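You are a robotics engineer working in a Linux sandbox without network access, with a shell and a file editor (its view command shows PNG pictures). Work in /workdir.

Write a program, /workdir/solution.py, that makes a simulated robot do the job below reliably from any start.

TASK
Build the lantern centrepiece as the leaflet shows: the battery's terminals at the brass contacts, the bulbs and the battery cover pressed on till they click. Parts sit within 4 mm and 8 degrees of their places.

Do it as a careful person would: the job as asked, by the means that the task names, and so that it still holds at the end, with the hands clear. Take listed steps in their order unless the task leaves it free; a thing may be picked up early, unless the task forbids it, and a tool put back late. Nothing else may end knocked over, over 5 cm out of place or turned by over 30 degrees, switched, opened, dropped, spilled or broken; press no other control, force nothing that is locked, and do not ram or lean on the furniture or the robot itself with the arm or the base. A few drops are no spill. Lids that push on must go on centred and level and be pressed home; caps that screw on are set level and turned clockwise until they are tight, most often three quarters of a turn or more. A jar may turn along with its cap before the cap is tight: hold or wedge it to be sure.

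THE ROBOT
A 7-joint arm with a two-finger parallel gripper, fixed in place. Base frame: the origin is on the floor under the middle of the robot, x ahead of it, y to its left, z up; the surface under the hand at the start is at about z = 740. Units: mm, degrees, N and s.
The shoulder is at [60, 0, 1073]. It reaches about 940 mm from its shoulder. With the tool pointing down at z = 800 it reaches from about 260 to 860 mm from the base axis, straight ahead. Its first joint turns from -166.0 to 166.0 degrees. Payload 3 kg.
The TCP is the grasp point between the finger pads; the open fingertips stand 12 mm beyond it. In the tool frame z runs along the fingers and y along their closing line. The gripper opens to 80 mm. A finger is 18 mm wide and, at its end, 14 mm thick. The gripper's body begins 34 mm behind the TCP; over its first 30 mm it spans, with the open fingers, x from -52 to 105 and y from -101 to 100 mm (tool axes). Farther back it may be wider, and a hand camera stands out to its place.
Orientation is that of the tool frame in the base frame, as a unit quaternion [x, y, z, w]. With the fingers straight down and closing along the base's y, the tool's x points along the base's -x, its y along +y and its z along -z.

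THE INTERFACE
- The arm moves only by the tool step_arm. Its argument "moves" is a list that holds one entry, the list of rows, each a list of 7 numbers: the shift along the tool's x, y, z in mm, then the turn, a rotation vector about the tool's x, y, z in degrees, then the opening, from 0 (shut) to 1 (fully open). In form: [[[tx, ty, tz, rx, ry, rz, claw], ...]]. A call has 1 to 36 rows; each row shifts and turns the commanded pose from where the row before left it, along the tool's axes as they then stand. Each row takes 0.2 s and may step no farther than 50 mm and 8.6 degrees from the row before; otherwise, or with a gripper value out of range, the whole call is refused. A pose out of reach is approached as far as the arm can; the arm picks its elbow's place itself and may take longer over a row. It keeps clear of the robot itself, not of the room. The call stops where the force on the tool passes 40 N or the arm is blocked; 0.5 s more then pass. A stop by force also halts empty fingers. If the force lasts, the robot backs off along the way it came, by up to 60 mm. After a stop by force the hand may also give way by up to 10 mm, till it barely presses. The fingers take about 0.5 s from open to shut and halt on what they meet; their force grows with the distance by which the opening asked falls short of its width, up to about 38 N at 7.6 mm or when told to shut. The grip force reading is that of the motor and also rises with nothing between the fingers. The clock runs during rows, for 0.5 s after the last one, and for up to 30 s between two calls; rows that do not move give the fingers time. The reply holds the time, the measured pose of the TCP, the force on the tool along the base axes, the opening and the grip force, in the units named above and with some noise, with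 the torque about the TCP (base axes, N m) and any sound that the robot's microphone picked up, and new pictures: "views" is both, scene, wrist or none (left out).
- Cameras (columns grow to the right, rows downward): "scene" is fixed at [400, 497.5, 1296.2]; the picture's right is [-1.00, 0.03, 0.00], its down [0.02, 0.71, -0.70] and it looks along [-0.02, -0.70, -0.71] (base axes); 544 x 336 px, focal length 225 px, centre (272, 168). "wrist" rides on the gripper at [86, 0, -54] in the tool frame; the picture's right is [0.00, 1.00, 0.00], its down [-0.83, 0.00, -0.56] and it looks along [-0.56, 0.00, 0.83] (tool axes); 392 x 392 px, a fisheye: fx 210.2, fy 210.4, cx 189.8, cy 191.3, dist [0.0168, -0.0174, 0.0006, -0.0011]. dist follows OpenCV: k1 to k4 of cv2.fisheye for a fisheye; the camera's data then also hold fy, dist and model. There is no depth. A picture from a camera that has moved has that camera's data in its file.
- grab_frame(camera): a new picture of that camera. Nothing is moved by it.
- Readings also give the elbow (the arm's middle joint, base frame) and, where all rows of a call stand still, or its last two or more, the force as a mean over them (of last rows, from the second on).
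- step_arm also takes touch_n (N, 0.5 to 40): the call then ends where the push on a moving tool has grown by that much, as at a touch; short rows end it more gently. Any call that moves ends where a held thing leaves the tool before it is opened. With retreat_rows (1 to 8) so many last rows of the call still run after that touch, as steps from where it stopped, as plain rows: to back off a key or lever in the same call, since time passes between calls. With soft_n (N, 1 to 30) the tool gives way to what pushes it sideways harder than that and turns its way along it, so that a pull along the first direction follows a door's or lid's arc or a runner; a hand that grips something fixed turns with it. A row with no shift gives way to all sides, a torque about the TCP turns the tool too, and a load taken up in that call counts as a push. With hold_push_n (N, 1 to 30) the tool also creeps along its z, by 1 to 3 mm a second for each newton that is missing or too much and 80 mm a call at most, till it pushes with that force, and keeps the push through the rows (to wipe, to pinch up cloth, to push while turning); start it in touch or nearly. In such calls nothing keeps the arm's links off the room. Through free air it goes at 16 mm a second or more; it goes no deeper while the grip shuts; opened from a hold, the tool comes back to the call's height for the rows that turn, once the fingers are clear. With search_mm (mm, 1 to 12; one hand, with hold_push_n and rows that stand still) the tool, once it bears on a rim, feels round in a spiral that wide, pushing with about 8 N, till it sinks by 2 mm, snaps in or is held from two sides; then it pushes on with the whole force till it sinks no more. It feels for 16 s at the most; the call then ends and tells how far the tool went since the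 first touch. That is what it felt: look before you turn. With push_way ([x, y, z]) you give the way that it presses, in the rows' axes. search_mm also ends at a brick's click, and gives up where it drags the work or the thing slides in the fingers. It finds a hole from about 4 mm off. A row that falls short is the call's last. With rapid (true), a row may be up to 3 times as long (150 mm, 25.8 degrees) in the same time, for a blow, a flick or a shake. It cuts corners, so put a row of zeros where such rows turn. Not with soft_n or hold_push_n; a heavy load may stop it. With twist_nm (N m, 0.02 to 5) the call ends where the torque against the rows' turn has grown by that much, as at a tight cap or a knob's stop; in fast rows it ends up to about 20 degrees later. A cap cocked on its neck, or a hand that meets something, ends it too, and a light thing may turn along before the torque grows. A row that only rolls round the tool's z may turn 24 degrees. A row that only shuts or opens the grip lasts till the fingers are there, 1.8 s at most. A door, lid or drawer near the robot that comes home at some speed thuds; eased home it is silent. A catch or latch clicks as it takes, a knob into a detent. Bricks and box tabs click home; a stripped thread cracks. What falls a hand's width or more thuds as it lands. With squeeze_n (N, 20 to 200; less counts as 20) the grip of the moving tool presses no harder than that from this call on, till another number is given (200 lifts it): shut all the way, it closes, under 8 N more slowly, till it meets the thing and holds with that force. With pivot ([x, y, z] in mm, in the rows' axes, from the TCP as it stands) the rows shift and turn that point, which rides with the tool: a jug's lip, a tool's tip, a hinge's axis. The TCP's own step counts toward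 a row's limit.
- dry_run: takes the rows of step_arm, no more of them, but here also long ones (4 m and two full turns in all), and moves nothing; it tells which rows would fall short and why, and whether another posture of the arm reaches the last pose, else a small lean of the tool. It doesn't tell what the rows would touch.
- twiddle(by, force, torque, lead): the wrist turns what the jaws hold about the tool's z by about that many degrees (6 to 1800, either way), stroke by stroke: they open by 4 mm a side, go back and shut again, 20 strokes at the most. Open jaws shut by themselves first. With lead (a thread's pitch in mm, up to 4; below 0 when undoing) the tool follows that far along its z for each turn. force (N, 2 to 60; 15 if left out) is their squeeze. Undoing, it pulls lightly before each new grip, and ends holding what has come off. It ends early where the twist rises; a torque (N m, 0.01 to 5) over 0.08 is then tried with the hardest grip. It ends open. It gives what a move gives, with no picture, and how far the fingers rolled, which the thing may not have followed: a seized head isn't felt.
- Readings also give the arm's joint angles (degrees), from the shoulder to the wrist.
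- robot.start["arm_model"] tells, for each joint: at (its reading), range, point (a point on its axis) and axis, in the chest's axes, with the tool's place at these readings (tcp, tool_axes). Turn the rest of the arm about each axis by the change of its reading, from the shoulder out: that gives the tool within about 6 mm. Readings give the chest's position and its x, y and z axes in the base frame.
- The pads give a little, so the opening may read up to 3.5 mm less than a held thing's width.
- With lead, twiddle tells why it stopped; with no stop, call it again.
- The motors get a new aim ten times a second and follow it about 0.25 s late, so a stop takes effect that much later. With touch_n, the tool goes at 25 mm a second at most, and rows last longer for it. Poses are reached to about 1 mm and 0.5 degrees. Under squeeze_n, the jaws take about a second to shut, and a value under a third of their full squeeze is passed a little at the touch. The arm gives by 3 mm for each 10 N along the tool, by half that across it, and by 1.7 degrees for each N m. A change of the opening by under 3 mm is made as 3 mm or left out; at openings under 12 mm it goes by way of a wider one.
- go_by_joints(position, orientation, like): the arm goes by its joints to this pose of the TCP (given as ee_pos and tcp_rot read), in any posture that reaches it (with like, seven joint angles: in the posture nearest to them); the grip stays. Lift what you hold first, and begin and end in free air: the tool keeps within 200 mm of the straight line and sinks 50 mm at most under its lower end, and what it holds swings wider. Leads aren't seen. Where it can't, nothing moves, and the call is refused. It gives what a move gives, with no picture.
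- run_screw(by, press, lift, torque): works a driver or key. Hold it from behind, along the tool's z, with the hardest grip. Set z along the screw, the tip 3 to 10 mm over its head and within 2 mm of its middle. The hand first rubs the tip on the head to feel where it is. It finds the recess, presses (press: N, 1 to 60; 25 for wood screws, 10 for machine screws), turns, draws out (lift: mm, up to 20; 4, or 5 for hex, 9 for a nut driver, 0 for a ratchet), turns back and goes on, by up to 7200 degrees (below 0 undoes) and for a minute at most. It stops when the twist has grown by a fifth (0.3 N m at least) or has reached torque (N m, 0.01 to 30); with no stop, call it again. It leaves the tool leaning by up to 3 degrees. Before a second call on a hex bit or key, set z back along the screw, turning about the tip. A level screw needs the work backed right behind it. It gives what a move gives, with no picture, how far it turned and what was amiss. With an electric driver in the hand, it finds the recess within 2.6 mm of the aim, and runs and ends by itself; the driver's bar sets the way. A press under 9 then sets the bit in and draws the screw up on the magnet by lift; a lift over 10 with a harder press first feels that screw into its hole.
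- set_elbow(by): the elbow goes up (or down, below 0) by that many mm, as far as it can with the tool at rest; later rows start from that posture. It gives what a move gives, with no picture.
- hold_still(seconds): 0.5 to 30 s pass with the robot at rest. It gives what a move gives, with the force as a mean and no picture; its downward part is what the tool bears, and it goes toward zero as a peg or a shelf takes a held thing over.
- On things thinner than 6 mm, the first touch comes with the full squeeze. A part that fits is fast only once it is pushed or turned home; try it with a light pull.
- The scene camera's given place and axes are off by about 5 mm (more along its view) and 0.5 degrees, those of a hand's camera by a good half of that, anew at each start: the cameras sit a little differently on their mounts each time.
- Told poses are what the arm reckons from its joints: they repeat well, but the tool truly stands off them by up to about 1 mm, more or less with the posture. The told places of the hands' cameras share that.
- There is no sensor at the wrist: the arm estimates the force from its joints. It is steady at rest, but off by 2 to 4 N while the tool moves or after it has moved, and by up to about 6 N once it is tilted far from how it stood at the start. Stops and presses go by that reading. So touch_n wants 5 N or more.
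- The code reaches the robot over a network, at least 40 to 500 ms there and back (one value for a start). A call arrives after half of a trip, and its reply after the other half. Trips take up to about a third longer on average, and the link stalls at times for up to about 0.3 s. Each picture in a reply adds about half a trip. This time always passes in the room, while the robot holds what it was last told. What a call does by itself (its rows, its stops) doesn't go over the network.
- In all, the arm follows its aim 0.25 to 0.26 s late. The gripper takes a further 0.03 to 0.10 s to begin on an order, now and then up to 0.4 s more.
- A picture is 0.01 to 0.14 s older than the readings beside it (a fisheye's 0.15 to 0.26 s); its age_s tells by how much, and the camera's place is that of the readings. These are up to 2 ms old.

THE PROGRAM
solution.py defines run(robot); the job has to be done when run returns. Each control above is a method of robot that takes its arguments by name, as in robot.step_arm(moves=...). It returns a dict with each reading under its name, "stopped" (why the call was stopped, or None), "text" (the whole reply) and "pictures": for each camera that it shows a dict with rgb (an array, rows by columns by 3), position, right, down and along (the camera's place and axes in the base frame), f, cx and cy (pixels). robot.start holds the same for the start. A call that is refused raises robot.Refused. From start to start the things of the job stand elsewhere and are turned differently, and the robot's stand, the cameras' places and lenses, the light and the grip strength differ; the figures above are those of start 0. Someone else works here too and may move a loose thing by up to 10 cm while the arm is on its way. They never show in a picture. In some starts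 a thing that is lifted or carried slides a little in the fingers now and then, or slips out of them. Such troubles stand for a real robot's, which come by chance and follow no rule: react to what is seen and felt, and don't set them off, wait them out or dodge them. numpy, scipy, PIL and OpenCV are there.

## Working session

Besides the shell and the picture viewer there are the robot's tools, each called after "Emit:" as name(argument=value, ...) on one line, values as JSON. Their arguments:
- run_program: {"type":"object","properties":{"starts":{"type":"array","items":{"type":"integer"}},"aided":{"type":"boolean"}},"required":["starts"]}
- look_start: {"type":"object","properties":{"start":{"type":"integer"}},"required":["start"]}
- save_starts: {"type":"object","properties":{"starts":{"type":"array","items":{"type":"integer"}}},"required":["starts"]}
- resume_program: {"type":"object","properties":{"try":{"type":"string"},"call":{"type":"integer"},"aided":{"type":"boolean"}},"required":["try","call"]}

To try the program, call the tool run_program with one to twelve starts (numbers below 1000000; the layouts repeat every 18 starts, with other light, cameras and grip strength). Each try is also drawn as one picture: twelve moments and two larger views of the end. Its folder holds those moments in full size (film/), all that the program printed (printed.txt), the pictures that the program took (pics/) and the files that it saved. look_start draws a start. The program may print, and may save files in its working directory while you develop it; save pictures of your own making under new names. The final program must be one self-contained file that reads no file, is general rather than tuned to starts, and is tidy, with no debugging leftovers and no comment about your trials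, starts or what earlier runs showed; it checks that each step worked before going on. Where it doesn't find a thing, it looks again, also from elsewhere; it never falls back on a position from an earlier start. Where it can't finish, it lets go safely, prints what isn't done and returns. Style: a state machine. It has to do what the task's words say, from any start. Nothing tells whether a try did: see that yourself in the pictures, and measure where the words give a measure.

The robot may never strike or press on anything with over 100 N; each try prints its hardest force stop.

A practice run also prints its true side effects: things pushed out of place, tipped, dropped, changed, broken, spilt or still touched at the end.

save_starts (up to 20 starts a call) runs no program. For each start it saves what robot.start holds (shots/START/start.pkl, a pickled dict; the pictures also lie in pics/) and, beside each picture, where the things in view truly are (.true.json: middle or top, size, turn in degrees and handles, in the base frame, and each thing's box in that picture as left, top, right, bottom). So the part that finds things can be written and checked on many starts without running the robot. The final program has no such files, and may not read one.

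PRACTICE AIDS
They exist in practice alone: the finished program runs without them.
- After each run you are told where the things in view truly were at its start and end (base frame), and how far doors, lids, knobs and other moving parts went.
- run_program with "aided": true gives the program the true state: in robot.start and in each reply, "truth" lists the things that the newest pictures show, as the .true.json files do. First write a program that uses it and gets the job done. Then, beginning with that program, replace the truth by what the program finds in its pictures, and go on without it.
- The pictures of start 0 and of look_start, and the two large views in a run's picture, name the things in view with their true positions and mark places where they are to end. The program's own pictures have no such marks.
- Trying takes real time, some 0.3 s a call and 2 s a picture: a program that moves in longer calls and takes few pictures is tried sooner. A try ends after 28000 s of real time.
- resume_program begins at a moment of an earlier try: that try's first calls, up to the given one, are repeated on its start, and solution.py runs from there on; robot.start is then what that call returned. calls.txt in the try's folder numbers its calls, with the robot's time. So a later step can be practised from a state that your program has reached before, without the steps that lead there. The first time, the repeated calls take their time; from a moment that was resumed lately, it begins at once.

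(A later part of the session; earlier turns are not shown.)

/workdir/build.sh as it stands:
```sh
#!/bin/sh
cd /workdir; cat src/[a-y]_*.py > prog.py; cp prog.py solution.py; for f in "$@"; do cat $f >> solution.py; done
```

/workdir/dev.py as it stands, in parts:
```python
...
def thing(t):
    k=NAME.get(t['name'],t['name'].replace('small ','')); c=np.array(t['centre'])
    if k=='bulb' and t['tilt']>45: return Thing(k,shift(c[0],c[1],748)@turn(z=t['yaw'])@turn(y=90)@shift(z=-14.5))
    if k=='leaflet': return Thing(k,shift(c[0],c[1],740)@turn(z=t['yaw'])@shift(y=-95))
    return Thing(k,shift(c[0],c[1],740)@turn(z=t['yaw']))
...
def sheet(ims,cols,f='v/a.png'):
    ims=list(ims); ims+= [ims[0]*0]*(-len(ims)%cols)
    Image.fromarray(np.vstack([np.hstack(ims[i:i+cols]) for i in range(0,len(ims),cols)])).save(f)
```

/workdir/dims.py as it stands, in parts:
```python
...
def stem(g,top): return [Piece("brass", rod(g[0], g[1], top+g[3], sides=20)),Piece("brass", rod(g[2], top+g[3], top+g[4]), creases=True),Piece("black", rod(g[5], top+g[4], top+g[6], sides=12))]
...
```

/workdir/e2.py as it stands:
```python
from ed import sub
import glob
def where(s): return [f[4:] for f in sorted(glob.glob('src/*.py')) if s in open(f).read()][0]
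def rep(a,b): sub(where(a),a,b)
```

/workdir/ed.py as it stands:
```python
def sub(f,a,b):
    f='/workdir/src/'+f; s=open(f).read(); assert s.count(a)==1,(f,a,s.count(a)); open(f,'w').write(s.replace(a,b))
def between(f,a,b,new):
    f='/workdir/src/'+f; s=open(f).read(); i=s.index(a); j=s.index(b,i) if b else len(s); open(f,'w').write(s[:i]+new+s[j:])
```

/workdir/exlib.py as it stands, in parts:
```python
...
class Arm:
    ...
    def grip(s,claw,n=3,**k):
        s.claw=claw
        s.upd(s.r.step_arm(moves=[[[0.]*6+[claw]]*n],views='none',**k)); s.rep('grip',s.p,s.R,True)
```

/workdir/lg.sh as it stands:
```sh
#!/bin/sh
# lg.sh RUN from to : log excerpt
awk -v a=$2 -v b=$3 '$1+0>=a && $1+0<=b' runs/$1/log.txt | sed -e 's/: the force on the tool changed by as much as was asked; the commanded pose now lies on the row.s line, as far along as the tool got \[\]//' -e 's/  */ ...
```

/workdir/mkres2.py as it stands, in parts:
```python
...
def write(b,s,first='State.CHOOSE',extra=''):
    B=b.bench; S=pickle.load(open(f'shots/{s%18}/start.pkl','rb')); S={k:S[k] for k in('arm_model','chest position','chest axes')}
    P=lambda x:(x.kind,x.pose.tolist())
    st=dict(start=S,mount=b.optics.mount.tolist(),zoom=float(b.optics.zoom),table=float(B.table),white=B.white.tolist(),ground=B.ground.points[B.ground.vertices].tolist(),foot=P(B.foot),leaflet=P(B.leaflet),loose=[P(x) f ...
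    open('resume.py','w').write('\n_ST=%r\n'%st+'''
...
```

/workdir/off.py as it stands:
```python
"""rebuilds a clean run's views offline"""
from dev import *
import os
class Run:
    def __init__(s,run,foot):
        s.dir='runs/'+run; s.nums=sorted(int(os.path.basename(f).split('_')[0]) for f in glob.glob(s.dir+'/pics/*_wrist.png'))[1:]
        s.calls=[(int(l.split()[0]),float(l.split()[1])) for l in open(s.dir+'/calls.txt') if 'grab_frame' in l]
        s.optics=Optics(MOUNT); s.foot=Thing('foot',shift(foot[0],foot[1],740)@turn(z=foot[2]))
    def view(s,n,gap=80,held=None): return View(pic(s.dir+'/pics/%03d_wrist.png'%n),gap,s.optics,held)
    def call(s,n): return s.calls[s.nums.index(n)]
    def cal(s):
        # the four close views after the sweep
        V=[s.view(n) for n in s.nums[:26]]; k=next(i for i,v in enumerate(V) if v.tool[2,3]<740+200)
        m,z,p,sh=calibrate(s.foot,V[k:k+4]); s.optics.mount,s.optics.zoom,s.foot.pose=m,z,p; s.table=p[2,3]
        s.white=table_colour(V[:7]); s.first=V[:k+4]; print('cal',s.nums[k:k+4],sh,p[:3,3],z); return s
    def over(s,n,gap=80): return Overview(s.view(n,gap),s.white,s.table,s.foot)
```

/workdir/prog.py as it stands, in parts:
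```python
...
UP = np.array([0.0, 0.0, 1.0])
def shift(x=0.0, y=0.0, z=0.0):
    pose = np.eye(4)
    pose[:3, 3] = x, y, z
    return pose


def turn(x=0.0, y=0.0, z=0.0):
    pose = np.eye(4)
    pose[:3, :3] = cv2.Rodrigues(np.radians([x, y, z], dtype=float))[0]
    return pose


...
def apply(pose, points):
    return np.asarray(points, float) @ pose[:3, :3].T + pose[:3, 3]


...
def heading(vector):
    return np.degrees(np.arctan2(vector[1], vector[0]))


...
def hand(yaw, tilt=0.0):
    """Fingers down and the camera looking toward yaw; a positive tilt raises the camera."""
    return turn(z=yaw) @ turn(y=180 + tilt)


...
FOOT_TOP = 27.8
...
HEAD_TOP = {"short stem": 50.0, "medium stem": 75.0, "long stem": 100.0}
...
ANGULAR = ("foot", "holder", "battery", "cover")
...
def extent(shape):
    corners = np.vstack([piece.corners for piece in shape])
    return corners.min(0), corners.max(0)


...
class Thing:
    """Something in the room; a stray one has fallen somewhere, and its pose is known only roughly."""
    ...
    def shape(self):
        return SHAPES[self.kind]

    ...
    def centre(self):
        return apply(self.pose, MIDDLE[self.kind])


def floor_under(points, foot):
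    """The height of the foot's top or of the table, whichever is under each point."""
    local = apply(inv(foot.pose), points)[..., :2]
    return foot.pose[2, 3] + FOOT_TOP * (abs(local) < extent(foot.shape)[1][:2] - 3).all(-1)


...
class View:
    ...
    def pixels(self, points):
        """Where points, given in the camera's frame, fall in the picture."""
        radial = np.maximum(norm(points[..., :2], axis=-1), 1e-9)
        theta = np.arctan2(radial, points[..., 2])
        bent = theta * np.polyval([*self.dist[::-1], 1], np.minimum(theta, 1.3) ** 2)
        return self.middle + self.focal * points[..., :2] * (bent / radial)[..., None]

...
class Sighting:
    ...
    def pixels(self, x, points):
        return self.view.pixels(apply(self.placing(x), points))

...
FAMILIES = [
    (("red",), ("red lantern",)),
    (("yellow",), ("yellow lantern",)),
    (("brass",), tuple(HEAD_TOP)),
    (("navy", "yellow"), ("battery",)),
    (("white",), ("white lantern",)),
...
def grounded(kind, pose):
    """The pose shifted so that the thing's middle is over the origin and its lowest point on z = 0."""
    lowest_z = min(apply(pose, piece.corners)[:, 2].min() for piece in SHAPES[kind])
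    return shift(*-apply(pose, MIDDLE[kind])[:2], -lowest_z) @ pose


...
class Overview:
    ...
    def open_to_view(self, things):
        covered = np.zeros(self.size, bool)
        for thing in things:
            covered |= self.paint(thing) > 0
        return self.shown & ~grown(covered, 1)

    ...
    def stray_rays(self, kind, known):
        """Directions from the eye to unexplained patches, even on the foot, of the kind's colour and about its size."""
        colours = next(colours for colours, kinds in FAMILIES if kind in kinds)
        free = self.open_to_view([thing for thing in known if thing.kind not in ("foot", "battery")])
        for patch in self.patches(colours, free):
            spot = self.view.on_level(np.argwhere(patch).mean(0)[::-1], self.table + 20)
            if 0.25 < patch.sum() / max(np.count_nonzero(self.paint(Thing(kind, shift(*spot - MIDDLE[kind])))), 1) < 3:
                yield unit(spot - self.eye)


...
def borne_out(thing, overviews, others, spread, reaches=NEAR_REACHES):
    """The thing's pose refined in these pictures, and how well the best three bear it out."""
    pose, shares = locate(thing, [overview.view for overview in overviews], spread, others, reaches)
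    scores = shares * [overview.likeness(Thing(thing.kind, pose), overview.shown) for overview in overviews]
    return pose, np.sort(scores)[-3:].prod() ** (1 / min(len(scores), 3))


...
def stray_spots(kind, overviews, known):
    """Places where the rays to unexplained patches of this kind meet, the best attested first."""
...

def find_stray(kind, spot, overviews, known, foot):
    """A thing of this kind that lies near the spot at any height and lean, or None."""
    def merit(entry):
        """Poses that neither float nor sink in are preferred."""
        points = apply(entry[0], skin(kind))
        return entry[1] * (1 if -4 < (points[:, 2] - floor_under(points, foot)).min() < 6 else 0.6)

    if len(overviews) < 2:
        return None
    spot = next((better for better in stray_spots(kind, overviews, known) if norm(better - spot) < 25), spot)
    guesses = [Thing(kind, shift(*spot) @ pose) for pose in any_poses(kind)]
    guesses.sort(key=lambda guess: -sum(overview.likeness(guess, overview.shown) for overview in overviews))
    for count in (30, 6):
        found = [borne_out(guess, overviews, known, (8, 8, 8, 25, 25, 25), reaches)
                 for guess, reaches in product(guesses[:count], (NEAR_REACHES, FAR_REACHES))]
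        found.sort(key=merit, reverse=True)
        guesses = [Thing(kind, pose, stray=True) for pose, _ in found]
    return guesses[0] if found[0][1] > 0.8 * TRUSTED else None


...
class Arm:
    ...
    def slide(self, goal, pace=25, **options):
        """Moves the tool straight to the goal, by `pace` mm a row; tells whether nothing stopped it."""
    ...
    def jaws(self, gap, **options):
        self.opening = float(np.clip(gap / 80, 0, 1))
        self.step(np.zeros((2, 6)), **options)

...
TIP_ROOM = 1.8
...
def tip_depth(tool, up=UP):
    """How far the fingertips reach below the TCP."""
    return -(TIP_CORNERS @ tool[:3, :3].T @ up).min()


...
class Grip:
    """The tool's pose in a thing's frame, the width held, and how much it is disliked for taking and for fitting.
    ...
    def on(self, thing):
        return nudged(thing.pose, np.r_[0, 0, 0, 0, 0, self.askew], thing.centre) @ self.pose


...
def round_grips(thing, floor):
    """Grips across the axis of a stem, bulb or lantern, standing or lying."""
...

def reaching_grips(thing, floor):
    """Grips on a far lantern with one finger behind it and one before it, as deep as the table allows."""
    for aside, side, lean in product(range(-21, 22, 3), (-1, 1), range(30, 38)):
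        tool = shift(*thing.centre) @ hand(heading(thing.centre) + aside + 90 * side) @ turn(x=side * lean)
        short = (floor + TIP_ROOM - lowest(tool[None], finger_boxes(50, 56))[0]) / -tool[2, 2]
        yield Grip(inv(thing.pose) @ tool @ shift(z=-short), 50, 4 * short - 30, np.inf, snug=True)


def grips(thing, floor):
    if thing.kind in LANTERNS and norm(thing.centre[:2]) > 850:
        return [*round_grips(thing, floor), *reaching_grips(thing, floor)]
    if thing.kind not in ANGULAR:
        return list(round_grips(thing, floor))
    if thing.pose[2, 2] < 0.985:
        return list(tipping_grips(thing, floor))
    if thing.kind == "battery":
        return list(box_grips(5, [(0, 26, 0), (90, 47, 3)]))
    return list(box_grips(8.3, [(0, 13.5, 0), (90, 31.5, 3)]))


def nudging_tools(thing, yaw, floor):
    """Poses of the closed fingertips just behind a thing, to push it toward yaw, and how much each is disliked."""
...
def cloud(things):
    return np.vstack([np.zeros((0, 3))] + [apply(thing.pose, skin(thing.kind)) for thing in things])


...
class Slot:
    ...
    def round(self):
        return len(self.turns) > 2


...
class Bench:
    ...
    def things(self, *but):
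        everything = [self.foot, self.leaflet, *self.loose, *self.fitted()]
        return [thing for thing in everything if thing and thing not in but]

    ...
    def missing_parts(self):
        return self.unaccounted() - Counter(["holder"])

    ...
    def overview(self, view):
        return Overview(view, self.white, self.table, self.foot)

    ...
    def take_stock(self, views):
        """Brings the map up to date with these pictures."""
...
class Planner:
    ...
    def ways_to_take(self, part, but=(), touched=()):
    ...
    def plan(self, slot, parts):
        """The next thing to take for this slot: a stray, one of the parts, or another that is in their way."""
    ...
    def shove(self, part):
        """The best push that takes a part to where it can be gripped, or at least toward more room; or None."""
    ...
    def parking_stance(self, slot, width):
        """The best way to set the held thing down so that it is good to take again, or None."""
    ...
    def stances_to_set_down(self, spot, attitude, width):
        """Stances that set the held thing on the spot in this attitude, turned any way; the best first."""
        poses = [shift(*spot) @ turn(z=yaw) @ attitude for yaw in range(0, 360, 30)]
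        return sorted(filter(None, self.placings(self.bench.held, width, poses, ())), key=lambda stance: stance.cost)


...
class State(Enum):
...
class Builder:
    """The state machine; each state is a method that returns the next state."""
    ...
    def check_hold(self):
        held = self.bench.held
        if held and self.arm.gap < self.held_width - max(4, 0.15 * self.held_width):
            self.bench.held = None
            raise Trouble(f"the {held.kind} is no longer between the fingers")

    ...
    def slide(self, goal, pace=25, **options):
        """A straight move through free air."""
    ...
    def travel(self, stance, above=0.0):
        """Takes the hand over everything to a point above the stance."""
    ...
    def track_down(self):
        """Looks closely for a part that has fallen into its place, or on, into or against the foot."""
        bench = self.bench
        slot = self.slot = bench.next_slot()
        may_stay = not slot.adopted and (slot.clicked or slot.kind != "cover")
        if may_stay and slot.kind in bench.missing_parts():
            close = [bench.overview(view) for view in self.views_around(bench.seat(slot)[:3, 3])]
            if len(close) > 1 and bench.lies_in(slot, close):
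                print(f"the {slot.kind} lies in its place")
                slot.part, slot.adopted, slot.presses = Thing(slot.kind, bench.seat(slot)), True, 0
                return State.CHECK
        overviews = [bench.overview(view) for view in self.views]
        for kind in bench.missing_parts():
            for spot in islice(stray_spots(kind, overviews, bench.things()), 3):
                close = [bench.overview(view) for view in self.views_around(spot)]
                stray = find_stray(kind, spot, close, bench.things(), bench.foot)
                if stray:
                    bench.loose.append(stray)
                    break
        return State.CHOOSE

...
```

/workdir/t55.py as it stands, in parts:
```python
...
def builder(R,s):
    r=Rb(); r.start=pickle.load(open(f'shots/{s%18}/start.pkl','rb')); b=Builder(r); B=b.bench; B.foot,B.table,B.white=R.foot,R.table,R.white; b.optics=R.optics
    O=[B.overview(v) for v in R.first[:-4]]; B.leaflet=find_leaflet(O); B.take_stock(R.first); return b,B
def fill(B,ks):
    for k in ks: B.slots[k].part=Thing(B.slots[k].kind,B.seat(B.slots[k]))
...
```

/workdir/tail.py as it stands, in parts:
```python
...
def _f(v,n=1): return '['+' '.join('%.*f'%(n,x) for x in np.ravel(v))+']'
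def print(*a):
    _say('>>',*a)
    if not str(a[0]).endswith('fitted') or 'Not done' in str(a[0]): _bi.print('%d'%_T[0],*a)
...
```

```bash
cd /workdir && export OMP_NUM_THREADS=1 OPENBLAS_NUM_THREADS=1 && cat > t82.py <<'E'
from t55 import *
R=Run('041_start253',(597,66,-92)).cal(); b,B=builder(R,253); B.ground=ConvexHull(cloud(B.things())[:,:2]); K='long stem'
B.loose=[t for t in B.loose if t.kind not in('battery','cover','short stem','medium stem',K)]; fill(B,range(6))
V=[R.view(n,46) for n in (325,329,332)]; B.take_stock(V); print(B.missing_parts())
V+=[R.view(n,46) for n in R.nums if 332<n<=388]; B.take_stock(V); print(B.missing_parts()); print([(t.kind,t.centre.round()) for t in B.loose])
O=[B.overview(v) for v in V]; S=list(islice(stray_spots(K,O,B.things()),3)); print(S)
C=[B.overview(R.view(n,46)) for n in (402,405,408)]
x=find_stray(K,S[0],C,B.things(),B.foot) if S else None; print(x and (x.centre,x.pose[:3,2],borne_out(x,C,B.things(),(1,)*6)[1]))
pickle.dump((b.bench,b.optics,x,V,C),open('v/s253.pkl','wb'))
ims=[]
for o in C:
    c=o.view.pixels(apply(o.back,[680,447,762])).astype(int); im=o.view.image.astype(np.uint8); x0,y0=np.clip(c-70,0,252)
    ims.append(cv2.resize(im[y0:y0+140,x0:x0+140],(400,400),interpolation=cv2.INTER_CUBIC))
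sheet(ims,3)
E
python t82.py
```

```text
cal [71, 75, 78, 82] 0.9304779666280985 [596.68  66.1  739.97] 1.0051699820373405
Counter({'long stem': 1})
Counter({'long stem': 1})
[('yellow lantern', array([ 493., -202.,  763.])), ('white lantern', array([ 496., -370.,  763.])), ('red lantern', array([ 658., -166.,  763.])), ('white lantern', array([ 737., -287.,  763.])), ('yellow lantern', array([ 936., -166.,  763.])), ('holder', array([720., 361., 750.])), ('bulb', array([502., 211., 748.])), ('bulb', array([622., 291., 748.])), ('bulb', array([392., 245., 748.])), ('bulb', array([568., 329., 748.])), ('bulb', array([598., 414., 748.]))]
[array([658.68, 457.72, 747.07])]
None
```

View /workdir/v/a.png

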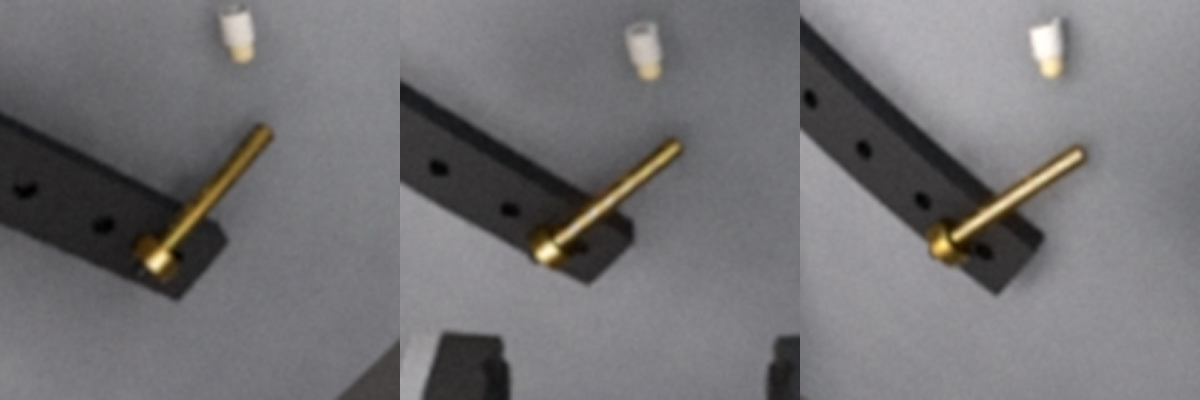

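```bash
cd /workdir && export OMP_NUM_THREADS=1 OPENBLAS_NUM_THREADS=1 && cat > e5.py <<'E'
from e2 import *
rep('''        """Directions from the eye to unexplained patches, even on the foot, of the kind's colour and about its size."""
        colours = next(colours for colours, kinds in FAMILIES if kind in kinds)
        free = self.open_to_view([thing for thing in known if thing.kind not in ("foot", "battery")])
''','''        """Directions from the eye to unexplained patches of the kind's colour and size, even on flat things."""
        colours = next(colours for colours, kinds in FAMILIES if kind in kinds)
        backgrounds = ("foot", "battery") if kind in ANGULAR else ANGULAR
        free = self.open_to_view([thing for thing in known if thing.kind not in backgrounds])
''')
E
python e5.py; ./build.sh; cat >> t82.py <<'E'
if x:
    B.loose.append(x); W=b.planner.ways_to_take(x); print(len(W),[round(p.cost) for p in W]); s=b.planner.shove(x); print(s and (s.way,s.cost))
E
python t82.py; grep -n "floor_under\|with_support" src/*.py | cut -c1-170
```

```text
cal [71, 75, 78, 82] 0.9304779666280985 [596.68  66.1  739.97] 1.0051699820373405
Counter({'long stem': 1})
Counter({'long stem': 1})
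[('yellow lantern', array([ 493., -202.,  763.])), ('white lantern', array([ 496., -370.,  763.])), ('red lantern', array([ 658., -166.,  763.])), ('white lantern', array([ 737., -287.,  763.])), ('yellow lantern', array([ 936., -166.,  763.])), ('holder', array([720., 361., 750.])), ('bulb', array([502., 211., 748.])), ('bulb', array([622., 291., 748.])), ('bulb', array([392., 245., 748.])), ('bulb', array([568., 329., 748.])), ('bulb', array([598., 414., 748.]))]
[array([688.05, 445.48, 762.12])]
(array([680.51, 447.81, 760.25]), array([ 0.9, -0.3,  0.3]), np.float64(0.3846671590217407))
0 []
(array([ 19.75, -37.07,   0.  ]), np.float64(158.4790367416149))
src/a_geom.py:235:def floor_under(points, foot):
src/c_find.py:339:        return entry[1] * (1 if -4 < (points[:, 2] - floor_under(points, foot)).min() < 6 else 0.6)
src/f_map.py:71:    def with_support(self, part):
src/f_map.py:73:        return [part] + [self.foot] * bool(floor_under(part.centre, self.foot) > self.table + 1)
src/f_map.py:231:        touched = [*self.bench.with_support(part), *touched]
src/f_map.py:232:        plans, options = [], grips(part, floor_under(part.centre, self.bench.foot))
src/f_map.py:294:        for other in bench.things(*bench.with_support(part)):
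src/f_map.py:299:        moved.pose[2, 3] += floor_under(moved.centre, bench.foot) - floor_under(part.centre, bench.foot)
src/f_map.py:309:        bench, touched, choices = self.bench, self.bench.with_support(part), []
src/f_map.py:312:            tools, dislikes = zip(*nudging_tools(part, yaw, floor_under(part.centre, bench.foot)))
```

```bash
cd /workdir && export OMP_NUM_THREADS=1 OPENBLAS_NUM_THREADS=1 && cat > e6.py <<'E'
from e2 import *
rep('''def floor_under(points, foot):
    """The height of the foot's top or of the table, whichever is under each point."""
    local = apply(inv(foot.pose), points)[..., :2]
    return foot.pose[2, 3] + FOOT_TOP * (abs(local) < extent(foot.shape)[1][:2] - 3).all(-1)
''','''def floor_under(points, blocks):
    """The height of the table, or of the top of a block that lies on it, whichever is under each point."""
    floor = blocks[0].pose[2, 3]
    for block in blocks:
        corner = extent(block.shape[:1])[1]
        floor = floor + corner[2] * (abs(apply(inv(block.pose), points)[..., :2]) < corner[:2] - 3).all(-1)
    return floor
''')
rep('def find_stray(kind, spot, overviews, known, foot):','def find_stray(kind, spot, overviews, known, blocks):')
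rep('floor_under(points, foot)).min()','floor_under(points, blocks)).min()')
rep('''    def with_support(self, part):
        """The part, and the foot too if the part is over it."""
        return [part] + [self.foot] * bool(floor_under(part.centre, self.foot) > self.table + 1)
''','''    def blocks(self):
        """The flat things that a part may fall on."""
        return [self.foot] + [thing for thing in self.loose if thing.kind == "holder"]

    def floor(self, part):
        return floor_under(part.centre, self.blocks())

    def with_support(self, part):
        """The part, and the block that it is over, if any."""
        return [part] + [block for block in self.blocks() if floor_under(part.centre, [block]) > self.table + 5]
''')
rep('grips(part, floor_under(part.centre, self.bench.foot))','grips(part, self.bench.floor(part))')
rep('moved.pose[2, 3] += floor_under(moved.centre, bench.foot) - floor_under(part.centre, bench.foot)','moved.pose[2, 3] += bench.floor(moved) - bench.floor(part)')
rep('nudging_tools(part, yaw, floor_under(part.centre, bench.foot))','nudging_tools(part, yaw, bench.floor(part))')
rep('find_stray(kind, spot, close, bench.things(), bench.foot)','find_stray(kind, spot, close, bench.things(), bench.blocks())')
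rep('''def reaching_grips(thing, floor):''','''def shank_grips(stem, floor):
    """Grips from above on the shank of a fallen stem, for when its head cannot be had."""
    places = np.arange(HEAD_TOP[stem.kind] - 28, 15, -10)
    for (k, place), half_turn, tilt in product(enumerate(places), (0, 180), (0, -20, 20, 40)):
        tool = shift(*apply(stem.pose, place * UP)) @ hand(heading(stem.pose[:3, 2]) + half_turn, tilt)
        tool[2, 3] = max(tool[2, 3], floor + TIP_ROOM + tip_depth(tool))
        yield Grip(inv(stem.pose) @ tool, 11.5, 20 + 3 * k + abs(tilt) / 5, np.inf)


def reaching_grips(thing, floor):''')
rep('''    if thing.kind not in ANGULAR:
        return list(round_grips(thing, floor))
''','''    if thing.kind in HEAD_TOP and abs(thing.pose[2, 2]) < 0.7:
        return [*round_grips(thing, floor), *shank_grips(thing, floor)]
    if thing.kind not in ANGULAR:
        return list(round_grips(thing, floor))
''')
E
python e6.py; ./build.sh; sed -i 's/B.things(),B.foot)/B.things(),B.blocks())/' t82.py; cat >> t82.py <<'E'
p=b.planner.plan(B.slots[6],[x]); print(p and (p.cost,p.grip.width,inv(p.grip.pose).round(2),p.stance.tool.round(2)))
B.loose.remove(x); B.held=Thing(K,inv(p.grip.pose)); t=time.time(); st=b.planner.parking_stance(B.slots[6],11.5); print(st and (st.cost,st.tool.round(2),(st.tool@B.held.pose).round(2)),time.time()-t)
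E
python t82.py | tail -22
```

```text
cal [71, 75, 78, 82] 0.9304779666280985 [596.68  66.1  739.97] 1.0051699820373405
Counter({'long stem': 1})
Counter({'long stem': 1})
[('yellow lantern', array([ 493., -202.,  763.])), ('white lantern', array([ 496., -370.,  763.])), ('red lantern', array([ 658., -166.,  763.])), ('white lantern', array([ 737., -287.,  763.])), ('yellow lantern', array([ 936., -166.,  763.])), ('holder', array([720., 361., 750.])), ('bulb', array([502., 211., 748.])), ('bulb', array([622., 291., 748.])), ('bulb', array([392., 245., 748.])), ('bulb', array([568., 329., 748.])), ('bulb', array([598., 414., 748.]))]
[array([688.05, 445.48, 762.12])]
(array([680.51, 447.81, 760.25]), array([ 0.9, -0.3,  0.3]), np.float64(0.3846671590217407))
16 [33, 33, 36, 37, 39, 39, 40, 40, 40, 41, 45, 45, 48, 52, 55, 60]
(array([ 1.43, 41.98,  0.  ]), np.float64(12.812021370996545))
(np.float64(33.32399279558072), 11.5, array([[-0.29, -0.1 , -0.95, 30.48],
       [-0.34,  0.94,  0.  ,  0.  ],
       [ 0.9 ,  0.32, -0.3 ,  9.92],
       [ 0.  ,  0.  ,  0.  ,  1.  ]]), array([[ -0.95,   0.31,   0.  , 660.71],
       [  0.31,   0.95,  -0.  , 454.38],
       [ -0.  ,  -0.  ,  -1.  , 753.77],
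       [  0.  ,   0.  ,   0.  ,   1.  ]]))
(np.float64(11.121819389746069), array([[ -0.98,  -0.  ,  -0.22, 399.53],
       [  0.  ,   1.  ,   0.  , 117.35],
       [  0.22,   0.  ,  -0.98, 748.74],
       [  0.  ,   0.  ,   0.  ,   1.  ]]), array([[  0.09,   0.03,   1.  , 367.62],
       [ -0.34,   0.94,  -0.  , 117.35],
       [ -0.94,  -0.34,   0.09, 745.67],
       [  0.  ,   0.  ,   0.  ,   1.  ]])) 1.8973402976989746
```

```bash
cd /workdir && export OMP_NUM_THREADS=1 OPENBLAS_NUM_THREADS=1 && cat > mkres4.py <<'E'
from mkres2 import *
R=Run('041_start253',(597,66,-92)).cal(); b,B=builder(R,253); B.ground=ConvexHull(cloud(B.things())[:,:2]); K='long stem'
B.loose=[t for t in B.loose if t.kind not in('battery','cover','short stem','medium stem',K)]; fill(B,range(6))
write(b,253,'State.SEARCH','self.suspect_spot=np.array([647,482,860.]); self.surveys=1')
E
python mkres4.py && ./build.sh tail.py resume.py; sed -n 279,291p runs/041_start253/calls.txt | tr '\n' ';'
```

```text
cal [71, 75, 78, 82] 0.9304779666280985 [596.68  66.1  739.97] 1.0051699820373405
279 373.3 s grab_frame;280 375.5 s step_arm;281 376.6 s step_arm;282 378.2 s step_arm;283 379.3 s step_arm;284 380.6 s step_arm;285 382.1 s step_arm;286 383.6 s step_arm;287 384.6 s step_arm;288 387.0 s go_by_joints;289 388.2 s hold_still;290 388.4 s grab_frame;291 390.5 s go_by_joints;
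```

Emit:
resume_program(try="041_start253", call=290, aided=true)

```text
start 253: the program ran to its end; ended at 1130 s after 570 calls; force stops 0; side effects: none; picture: runs/042_start253/film.png
truly, at the start (base frame, mm): oak centrepiece foot middle [597.0, 66.0, 754.0], turned -92.0 degrees; short stem middle [549.0, 276.0, 769.0], turned -105.0 degrees; small white lantern middle [738.0, -287.0, 763.0], turned 17.0 degrees; medium stem middle [706.0, -7.0, 781.0], turned -62.0 degrees; small yellow lantern middle [493.0, -202.0, 763.0], turned 14.0 degrees; long stem middle [647.0, 482.0, 794.0], turned 137.0 degrees; small red lantern middle [658.0, -166.0, 763.0], turned 67.0 degrees; medium stem middle [664.0, 423.0, 781.0], turned -165.0 degrees; small yellow lantern middle [937.0, -166.0, 763.0], turned 59.0 degrees; short stem middle [492.0, 36.0, 769.0], turned 27.0 degrees; small white lantern middle [496.0, -370.0, 763.0], turned -151.0 degrees; block battery middle [755.0, -88.0, 748.0], turned -84.0 degrees; lantern bulb middle [501.0, 212.0, 748.0], turned 142.0 degrees; lantern bulb middle [392.0, 246.0, 748.0], turned 113.0 degrees; lantern bulb middle [569.0, 329.0, 748.0], turned 28.0 degrees; lantern bulb middle [622.0, 292.0, 748.0], turned 123.0 degrees
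truly, at the end (base frame, mm): oak centrepiece foot middle [597.0, 66.0, 754.0], turned -92.0 degrees; short stem middle [622.0, -75.0, 777.0], turned -164.0 degrees; small white lantern middle [623.0, -75.0, 821.0], turned 62.0 degrees; medium stem middle [630.0, 135.0, 789.0], turned -47.0 degrees; small yellow lantern middle [629.0, 133.0, 846.0], turned 71.0 degrees; long stem middle [628.0, 65.0, 802.0], turned 43.0 degrees; small red lantern middle [628.0, 65.0, 871.0], turned 153.0 degrees; medium stem middle [625.0, -5.0, 789.0], turned 124.0 degrees; small yellow lantern middle [625.0, -5.0, 846.0], turned 107.0 degrees; short stem middle [632.0, 205.0, 777.0], turned 36.0 degrees; small white lantern middle [633.0, 205.0, 821.0], turned -78.0 degrees; battery cover middle [574.0, 67.0, 776.0], turned -92.0 degrees; stem holder middle [720.0, 360.0, 750.0], turned -90.0 degrees; leaflet middle [914.0, 104.0, 873.0], turned -89.0 degrees
525 long stem put aside
831 bulb put aside
1041 yellow lantern put aside
1130 The centrepiece is built.
```

```bash
cd /workdir && ./lg.sh 042_start253 470 590 200 | grep -v " map "| head -50; grep -n "1[01][0-9][0-9]\.[0-9] .*\(plan\|PUT\)" runs/042_start253/log.txt
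```

```text
 484.1 stray long stem [688 446 762] [23, 24, 25] ('[680.3 447.2 760.5]', 'tilt 73', 'score 0.37') truth [([680.0, 447.0, 762.0], 72)]
 484.1 cpu 7
 484.1 CHOOSE call 57 long stem
 484.1 plan long stem [680 447 760] cost 33 tilt -0 aside
 484.1 APPROACH call 57 long stem
 495.4 loc found_again long stem [26] [2.68 2.72 0.08 0 0 -1.72] sup [0.48]
 495.4 loc found_again long stem [26] [-2.91 2.51 -0.11 0 0 -1.67] sup [0.49]
 495.4 loc found_again long stem [26] [5.32 -6.57 0.36 0 0 4.89] sup [0.44]
 495.4 loc found_again long stem [26] [1.70 -0.12 -0.03 0 0 0.58] sup [0.42]
 495.4 loc found_again long stem [26] [0.01 -0.07 0.09 0 0 1.01] sup [0.41]
 495.4 loc found_again bulb [26] [-3.08 -0.66 -0.04 0 0 -8.07] sup [0.46]
 495.4 loc found_again bulb [26] [-0.94 -0.37 0.02 0 0 -2.18] sup [0.49]
 495.4 loc found_again bulb [26] [-6.24 -0.25 0 0 0 -1.35] sup [0.50]
 495.4 loc found_again bulb [26] [2.40 1.15 -0.14 0 0 7.72] sup [0.39]
 495.4 loc found_again bulb [26] [0.39 1.22 -0.11 0 0 2.99] sup [0.45]
 495.4 loc found_again long stem [26] [2.68 2.72 0.08 0 0 -1.72] sup [0.48]
 495.4 loc found_again long stem [26] [-2.91 2.51 -0.11 0 0 -1.67] sup [0.49]
 495.4 loc found_again long stem [26] [5.32 -6.57 0.36 0 0 4.89] sup [0.44]
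 495.4 loc found_again long stem [26] [1.70 -0.12 -0.03 0 0 0.58] sup [0.42]
 495.4 loc found_again long stem [26] [0.01 -0.07 0.09 0 0 1.01] sup [0.41]
 498.6 loc approach long stem [26, 27] [-0.02 -0.16 0.26 0 0 0.03] sup [0.47 0.40]
 498.6 GRASP call 62 long stem
 508.6 hold long stem [28] [-0.03 0.16 0.07 0 0.04 0.01] sup 0.65 gap 11.5
 508.6 PUT_ASIDE call 69 long stem
 516.3 hold long stem [29] [-0.08 0 -0.27 0 0.02 0.02] sup 0.77 gap 11.5
 521.6 ! stopped in row 15 [422.3 94.4 754.3] F [-1.1 0.0 0.5] gap 11.5
 525.8 >> long stem put aside
 525.8 SEARCH call 78 long stem
 535.5 CHOOSE call 84 long stem
 535.5 plan long stem [422 113 751] cost 5 tilt 32 
 535.5 APPROACH call 84 long stem
 540.7 loc found_again long stem [33] [1.51 0.47 0.01 0 0 1.07] sup [0.76]
 543.5 loc approach long stem [33, 34] [-0.29 0.33 0.04 0 0 -0.32] sup [0.74 0.70]
 543.5 GRASP call 89 long stem
 553.7 hold long stem [35] [0.20 0.07 -0.49 -0.02 0.12 0.02] sup 0.74 gap 26.9
 553.7 CARRY call 96 long stem
 561.4 hold long stem [36] [1.13 -0.04 0.52 0.01 0.27 -0.01] sup 0.72 gap 26.6
 561.4 loc follow_foot foot [36] [0.64 -0.03 0.51 0 0 0.02] sup [0.81]
 561.4 INSERT call 100 long stem
 564.4 hold long stem [37] [0.83 -0.06 0.57 0.01 0.14 -0.01] sup 0.62 gap 26.6
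 564.4 loc follow_foot foot [37] [0.20 0.13 0.63 0 0 0.01] sup [0.75]
 571.9 ! stopped in row 17 [631.4 65.6 847.0] F [-0.8 1.7 1.6] gap 26.6
 573.8 ! stopped in row 5 [631.3 65.5 846.9] F [0.3 1.3 2.3] gap 26.6
 576.5 CHECK call 109 long stem
 579.0 loc standing_proud long stem [38] [0.27 -0.03 0.62 0 0 0] sup [0.73]
 579.0 loc standing_proud long stem [38] [0.35 -0.04 0.17 0 0 0] sup [0.53]
 579.0 loc standing_proud long stem [38] [0.26 -0.04 -0.58 0 0 0] sup [0.55]
 579.0 >> long stem fitted
 579.0 CHOOSE call 111 long stem
 579.0 plan bulb [568 329 748] cost 11 tilt -15 
268:1002.0    plan yellow lantern [936 -166 763] cost 61 tilt -35 aside
274:1023.2 PUT_ASIDE call 398 yellow lantern
279:1041.0    plan yellow lantern [479 -282 766] cost 5 tilt 45 
301:1082.3    plan red lantern [658 -166 763] cost 5 tilt 0 
```

```bash
cd /workdir && cat drop3.py; echo; echo ------; cat drop2.py | head -30
```

```text
# ======== development: fake readings, to exercise the rare branches ========
_D=Counter()
_mh=Builder.measure_hold
def _hold(self,view):
    import sys
    r=_mh(self,view); k=self.bench.held.kind
    if sys._getframe(1).f_code.co_name=='grasp' and k in('bulb','medium stem') and not _D[k] and not self.plan.rough:
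        _D[k]=1; self.held_width+=1
    return r
Builder.measure_hold=_hold
_tg=Bench.target
def _target(self,slot,views):
    k=('bulb','red lantern')[int(self.foot.pose[0,3])%2]
    if slot.kind==k and slot.stem.kind=='long stem' and _D['t']<2: _D['t']+=1; return None
    return _tg(self,slot,views)
Bench.target=_target
_sp=Bench.standing_proud
def _proud(self,slot,views):
    import sys
    k=('cover','white lantern')[int(self.foot.pose[1,3])%2]
    if sys._getframe(1).f_code.co_name=='inspect' and slot.kind==k and not _D['i']: _D['i']=1; return None
    return _sp(self,slot,views)
Bench.standing_proud=_proud

------

# ======== development: let go of battery and cover on the way, several times; stop after the cover ========
_D=dict(rng=None,left=None,seen=Counter())
_g=Builder.grasp
def _grasp(self):
    if _D['rng'] is None: _D['rng']=np.random.default_rng(int(self.arm.robot.start['pictures']['wrist']['rgb'].astype(int).sum()))
    k=self.plan.part.kind; r=_D['rng']
    _D['left']=int(r.choice([1,1,2,2,3])) if k==self.slot.kind and _D['seen'][k]<3 and not self.plan.aside else None
    return _g(self)
Builder.grasp=_grasp
_ch=Builder.check_hold
def _check(self):
    if self.bench.held and _D['left'] is not None and self.arm.pose[2,3]>self.bench.table+95:
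        _D['left']-=1
        if _D['left']<=0:
            _D['left']=None; _D['seen'][self.bench.held.kind]+=1; _D['seen']['x']=1; r=_D['rng']; P=self.arm.pose.copy()
            print('TEST DROP',self.bench.held.kind,_f(P[:3,3],0))
            d=(unit(self.bench.foot.centre-P[:3,3])*[1,1,0]*r.uniform(8,28)+[0,0,4])@P[:3,:3]; w=[r.uniform(-5,5),r.uniform(-5,5),0]; o=(self.arm.gap+12)/80
            self.arm.read(self.arm.robot.step_arm(moves=[[[*map(float,d),*w,float(c)] for c in (0,o,o,o)]],views='none')); self.arm.jaws(0)
    _ch(self)
Builder.check_hold=_check
_ins=Builder.try_to_seat
def _seat(self,*a):
    _D['left']=None; return _ins(self,*a)
Builder.try_to_seat=_seat
_cho=Builder.choose
def _choose(self):
    if self.bench.slots[1].part: del self.bench.slots[2:]; return State.DONE
    if self.slot and _D['seen'].pop('x',0): self.slot.tries=0
    return _cho(self)
```

```bash
cd /workdir && cat > drop4.py <<'E'

# ======== development: let go of parts over the holder ========
_D=dict(rng=None,seen=Counter())
_g=Builder.grasp
def _grasp(self):
    if _D['rng'] is None: _D['rng']=np.random.default_rng(int(self.arm.robot.start['pictures']['wrist']['rgb'].astype(int).sum()))
    k=self.plan.part.kind; r=_D['rng']; nxt=_g(self); H=self.bench.blocks()[1:]
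    if nxt is State.CARRY and H and k in('short stem','medium stem','long stem','bulb','yellow lantern') and not _D['seen'][k]:
        _D['seen'][k]=1; held=self.bench.held; best_=None
        for _ in range(12):
            spot=apply(H[0].pose,[r.uniform(-110,110),r.choice([-1,1])*r.uniform(12,30),20+r.uniform(12,30)])
            if min(norm((t.centre-spot)[:2]) for t in self.bench.things(H[0]))<45: continue
            now=self.arm.pose@held.pose; att=grounded(k,turn(r.uniform(-8,8),r.uniform(-8,8))@now)
            S=self.planner.stances_to_set_down(spot,att,self.held_width)
            if S: best_=S[0]; break
        if best_:
            self.travel(best_,60); self.slide(best_.tool); print('TEST DROP',k,_f(apply(inv(H[0].pose),spot),0))
            self.arm.jaws(self.plan.grip.opening); self.arm.slide(shift(z=50)@self.arm.pose,15); self.arm.jaws(0); self.stance=None; self.check_hold()
    return nxt
Builder.grasp=_grasp
E
./build.sh tail.py drop4.py
```

```text
(no output)
```

Emit:
run_program(starts=[260,261,262,263], aided=true)

```text
start 260: the program ran to its end; ended at 1982 s after 1543 calls; force stops 0; side effects: none; picture: runs/043_start260/film.png
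truly, at the start (base frame, mm): oak centrepiece foot middle [531.0, 134.0, 754.0], turned 3.0 degrees; short stem middle [627.0, 384.0, 769.0], turned 35.0 degrees; small white lantern middle [628.0, -196.0, 763.0], turned 162.0 degrees; medium stem middle [565.0, 505.0, 781.0], turned -154.0 degrees; small yellow lantern middle [499.0, -47.0, 763.0], turned 137.0 degrees; long stem middle [854.0, 377.0, 794.0], turned -32.0 degrees; small red lantern middle [642.0, -40.0, 763.0], turned -163.0 degrees; medium stem middle [648.0, 558.0, 781.0], turned 123.0 degrees; small yellow lantern middle [758.0, -169.0, 763.0], turned -174.0 degrees; short stem middle [687.0, 377.0, 769.0], turned 83.0 degrees; small white lantern middle [484.0, -173.0, 763.0], turned -13.0 degrees; block battery middle [733.0, -11.0, 748.0], turned -74.0 degrees; lantern bulb middle [557.0, 311.0, 748.0], turned 111.0 degrees; lantern bulb middle [398.0, 321.0, 748.0], turned 12.0 degrees; lantern bulb middle [411.0, 550.0, 748.0], turned -109.0 degrees; lantern bulb middle [547.0, 437.0, 748.0], turned -35.0 degrees
truly, at the end (base frame, mm): oak centrepiece foot middle [531.0, 134.0, 754.0], turned 3.0 degrees; small white lantern middle [389.0, 157.0, 821.0], turned -178.0 degrees; medium stem middle [599.0, 169.0, 789.0], turned -113.0 degrees; small yellow lantern middle [460.0, 160.0, 846.0], turned 125.0 degrees; long stem middle [530.0, 165.0, 802.0], turned -169.0 degrees; small red lantern middle [530.0, 165.0, 871.0], turned -162.0 degrees; medium stem middle [460.0, 161.0, 789.0], turned -81.0 degrees; small yellow lantern middle [600.0, 168.0, 846.0], turned -152.0 degrees; short stem middle [390.0, 157.0, 777.0], turned -68.0 degrees; small white lantern middle [670.0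, 172.0, 821.0], turned 6.0 degrees; lantern bulb middle [460.0, 161.0, 838.0], turned -101.0 degrees; lantern bulb middle [390.0, 157.0, 813.0], turned 107.0 degrees; battery cover middle [533.0, 112.0, 776.0], turned -177.0 degrees; stem holder middle [720.0, 460.0, 750.0], turned -90.0 degrees
208 TEST DROP short stem [100 23 36]
212 grasp: the short stem is no longer between the fingers
288 the short stem has slid in the fingers
305 short stem put aside
330 the short stem has slid in the fingers
370 TEST DROP medium stem [-3 -16 41]
374 grasp: the medium stem is no longer between the fingers
512 nudging the medium stem free
760 medium stem put aside
839 TEST DROP long stem [-90 -15 44]
844 grasp: the long stem is no longer between the fingers
938 nudging the long stem free
1117 long stem put aside
1146 the long stem has slid in the fingers
1194 TEST DROP bulb [-24 -19 34]
1198 grasp: the bulb is no longer between the fingers
1331 bulb put aside
1543 pressing the bulb home
1719 TEST DROP yellow lantern [63 -12 48]
1724 grasp: the yellow lantern is no longer between the fingers
1852 yellow lantern put aside
1982 The centrepiece is built.

start 261: the program ran to its end; ended at 1889 s after 1159 calls; force stops 0; side effects: none; picture: runs/043_start261/film.png
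truly, at the start (base frame, mm): oak centrepiece foot middle [467.0, 41.0, 754.0], turned -115.0 degrees; short stem middle [645.0, 100.0, 769.0], turned -17.0 degrees; small white lantern middle [715.0, -272.0, 763.0], turned 109.0 degrees; medium stem middle [770.0, 164.0, 781.0], turned -29.0 degrees; small yellow lantern middle [480.0, -207.0, 763.0], turned -51.0 degrees; long stem middle [642.0, 450.0, 794.0], turned -3.0 degrees; small red lantern middle [733.0, -149.0, 763.0], turned -167.0 degrees; medium stem middle [718.0, 545.0, 781.0], turned 51.0 degrees; small yellow lantern middle [863.0, -209.0, 763.0], turned 139.0 degrees; short stem middle [667.0, 285.0, 769.0], turned 23.0 degrees; small white lantern middle [716.0, -363.0, 763.0], turned -170.0 degrees; block battery middle [782.0, 23.0, 748.0], turned 178.0 degrees; lantern bulb middle [472.0, 325.0, 748.0], turned 107.0 degrees; lantern bulb middle [601.0, 395.0, 748.0], turned -3.0 degrees; lantern bulb middle [551.0, 530.0, 748.0], turned 108.0 degrees; lantern bulb middle [639.0, 354.0, 748.0], turned -143.0 degrees
truly, at the end (base frame, mm): oak centrepiece foot middle [467.0, 41.0, 754.0], turned -115.0 degrees; short stem middle [435.0, -99.0, 777.0], turned -161.0 degrees; small white lantern middle [556.0, 153.0, 821.0], turned 128.0 degrees; medium stem middle [465.0, -35.0, 789.0], turned -74.0 degrees; small yellow lantern middle [525.0, 90.0, 846.0], turned 165.0 degrees; long stem middle [495.0, 27.0, 802.0], turned -156.0 degrees; small red lantern middle [496.0, 27.0, 871.0], turned -146.0 degrees; medium stem middle [525.0, 91.0, 789.0], turned -149.0 degrees; small yellow lantern middle [466.0, -36.0, 846.0], turned -110.0 degrees; short stem middle [555.0, 154.0, 777.0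], turned 13.0 degrees; small white lantern middle [435.0, -100.0, 821.0], turned -132.0 degrees; battery cover middle [447.0, 50.0, 776.0], turned 65.0 degrees
259 TEST DROP short stem [55 13 48]
264 grasp: the short stem is no longer between the fingers
366 short stem put aside
451 TEST DROP medium stem [103 24 39]
456 grasp: the medium stem is no longer between the fingers
522 nudging the medium stem free
570 nudging the medium stem free
614 nudging the medium stem free
709 medium stem put aside
795 TEST DROP long stem [32 -19 43]
800 grasp: the long stem is no longer between the fingers
920 the long stem has slid in the fingers
932 the long stem has slid in the fingers
967 the long stem has slid in the fingers
1062 TEST DROP bulb [-7 -19 43]
1067 grasp: the bulb is no longer between the fingers
1542 TEST DROP yellow lantern [103 18 39]
1550 grasp: the yellow lantern is no longer between the fingers
1716 yellow lantern put aside
1887 The centrepiece is built.

start 262: the program ran to its end; ended at 1524 s after 1249 calls; force stops 0; side effects: none; picture: runs/043_start262/film.png
truly, at the start (base frame, mm): oak centrepiece foot middle [613.0, 98.0, 754.0], turned -91.0 degrees; short stem middle [699.0, 518.0, 769.0], turned -4.0 degrees; small white lantern middle [741.0, -250.0, 763.0], turned -68.0 degrees; medium stem middle [822.0, 257.0, 781.0], turned -25.0 degrees; small yellow lantern middle [607.0, -178.0, 763.0], turned 69.0 degrees; long stem middle [589.0, 578.0, 794.0], turned -6.0 degrees; small red lantern middle [796.0, -104.0, 763.0], turned -78.0 degrees; medium stem middle [557.0, 383.0, 781.0], turned -7.0 degrees; small yellow lantern middle [842.0, -232.0, 763.0], turned -73.0 degrees; short stem middle [701.0, 466.0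, 769.0], turned -34.0 degrees; small white lantern middle [524.0, -284.0, 763.0], turned -69.0 degrees; block battery middle [807.0, -8.0, 748.0], turned 155.0 degrees; lantern bulb middle [475.0, 230.0, 748.0], turned -142.0 degrees; lantern bulb middle [501.0, 334.0, 748.0], turned -70.0 degrees; lantern bulb middle [550.0, 435.0, 748.0], turned 170.0 degrees; lantern bulb middle [597.0, 317.0, 748.0], turned -1.0 degrees
truly, at the end (base frame, mm): oak centrepiece foot middle [613.0, 98.0, 754.0], turned -91.0 degrees; short stem middle [647.0, 237.0, 777.0], turned -57.0 degrees; small white lantern middle [640.0, -44.0, 821.0], turned -15.0 degrees; medium stem middle [645.0, 167.0, 789.0], turned -32.0 degrees; small yellow lantern middle [642.0, 26.0, 846.0], turned -47.0 degrees; long stem middle [644.0, 98.0, 802.0], turned -76.0 degrees; small red lantern middle [645.0, 97.0, 871.0], turned -42.0 degrees; medium stem middle [642.0, 28.0, 789.0], turned 116.0 degrees; small yellow lantern middle [647.0, 168.0, 846.0], turned 1.0 degrees; short stem middle [640.0, -43.0, 777.0], turned 148.0 degrees; small white lantern middle [647.0, 237.0, 821.0], turned -10.0 degrees; battery cover middle [591.0, 99.0, 776.0], turned -92.0 degrees; stem holder middle [770.0, 410.0, 750.0], turned -90.0 degrees
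193 TEST DROP short stem [-71 -29 35]
196 grasp: the short stem is no longer between the fingers
365 long stem put aside
407 short stem put aside
485 TEST DROP medium stem [52 22 39]
489 grasp: the medium stem is no longer between the fingers
553 the medium stem has slid in the fingers
560 the medium stem has slid in the fingers
574 medium stem put aside
638 TEST DROP long stem [56 -14 49]
642 grasp: the long stem is no longer between the fingers
671 the long stem has slid in the fingers
693 long stem put aside
764 TEST DROP bulb [107 28 41]
768 grasp: the bulb is no longer between the fingers
907 bulb put aside
1024 pressing the bulb home
1064 the bulb is not where it was seen
1104 bulb put aside
1194 bulb put aside
1347 TEST DROP yellow lantern [98 27 39]
1354 grasp: the yellow lantern is no longer between the fingers
1442 yellow lantern put aside
1523 The centrepiece is built.

start 263: the program ran to its end; ended at 1759 s after 1378 calls; force stops 0; side effects: none; picture: runs/043_start263/film.png
truly, at the start (base frame, mm): oak centrepiece foot middle [517.0, 85.0, 754.0], turned -95.0 degrees; short stem middle [520.0, 457.0, 769.0], turned -120.0 degrees; small white lantern middle [706.0, -314.0, 763.0], turned 63.0 degrees; medium stem middle [664.0, 534.0, 781.0], turned -33.0 degrees; small yellow lantern middle [573.0, -144.0, 763.0], turned 47.0 degrees; long stem middle [458.0, 526.0, 794.0], turned -16.0 degrees; small red lantern middle [722.0, -184.0, 763.0], turned -117.0 degrees; medium stem middle [791.0, 293.0, 781.0], turned -59.0 degrees; small yellow lantern middle [829.0, -177.0, 763.0], turned 132.0 degrees; short stem middle [741.0, 564.0, 769.0], turned 78.0 degrees; small white lantern middle [571.0, -251.0, 763.0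], turned 101.0 degrees; block battery middle [697.0, 87.0, 748.0], turned -21.0 degrees; lantern bulb middle [563.0, 310.0, 748.0], turned -175.0 degrees; lantern bulb middle [492.0, 307.0, 748.0], turned 2.0 degrees; lantern bulb middle [576.0, 471.0, 748.0], turned -28.0 degrees; lantern bulb middle [612.0, 336.0, 748.0], turned -25.0 degrees
truly, at the end (base frame, mm): oak centrepiece foot middle [517.0, 85.0, 754.0], turned -95.0 degrees; short stem middle [560.0, 222.0, 777.0], turned -165.0 degrees; small white lantern middle [559.0, 222.0, 821.0], turned 115.0 degrees; medium stem middle [541.0, 13.0, 789.0], turned -174.0 degrees; small yellow lantern middle [553.0, 152.0, 846.0], turned 133.0 degrees; long stem middle [548.0, 83.0, 802.0], turned -104.0 degrees; small red lantern middle [548.0, 83.0, 871.0], turned -74.0 degrees; medium stem middle [553.0, 152.0, 789.0], turned -72.0 degrees; small yellow lantern middle [542.0, 13.0, 846.0], turned 176.0 degrees; short stem middle [535.0, -57.0, 777.0], turned -158.0 degrees; small white lantern middle [536.0, -58.0, 821.0], turned 158.0 degrees; battery cover middle [494.0, 87.0, 776.0], turned -95.0 degrees; stem holder middle [720.0, 360.0, 750.0], turned -90.0 degrees
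210 TEST DROP short stem [42 15 38]
214 grasp: the short stem is no longer between the fingers
345 short stem put aside
442 medium stem put aside
509 TEST DROP medium stem [97 -22 40]
513 grasp: the medium stem is no longer between the fingers
657 the medium stem has slid in the fingers
674 medium stem put aside
737 TEST DROP long stem [83 19 36]
741 grasp: the long stem is no longer between the fingers
844 the long stem has slid in the fingers
901 TEST DROP bulb [7 16 47]
905 grasp: the bulb is no longer between the fingers
1048 bulb put aside
1254 bulb put aside
1336 bulb put aside
1360 the bulb has slid in the fingers
1484 TEST DROP yellow lantern [-51 -12 37]
1490 grasp: the yellow lantern is no longer between the fingers
1622 yellow lantern put aside
1759 The centrepiece is built.
```

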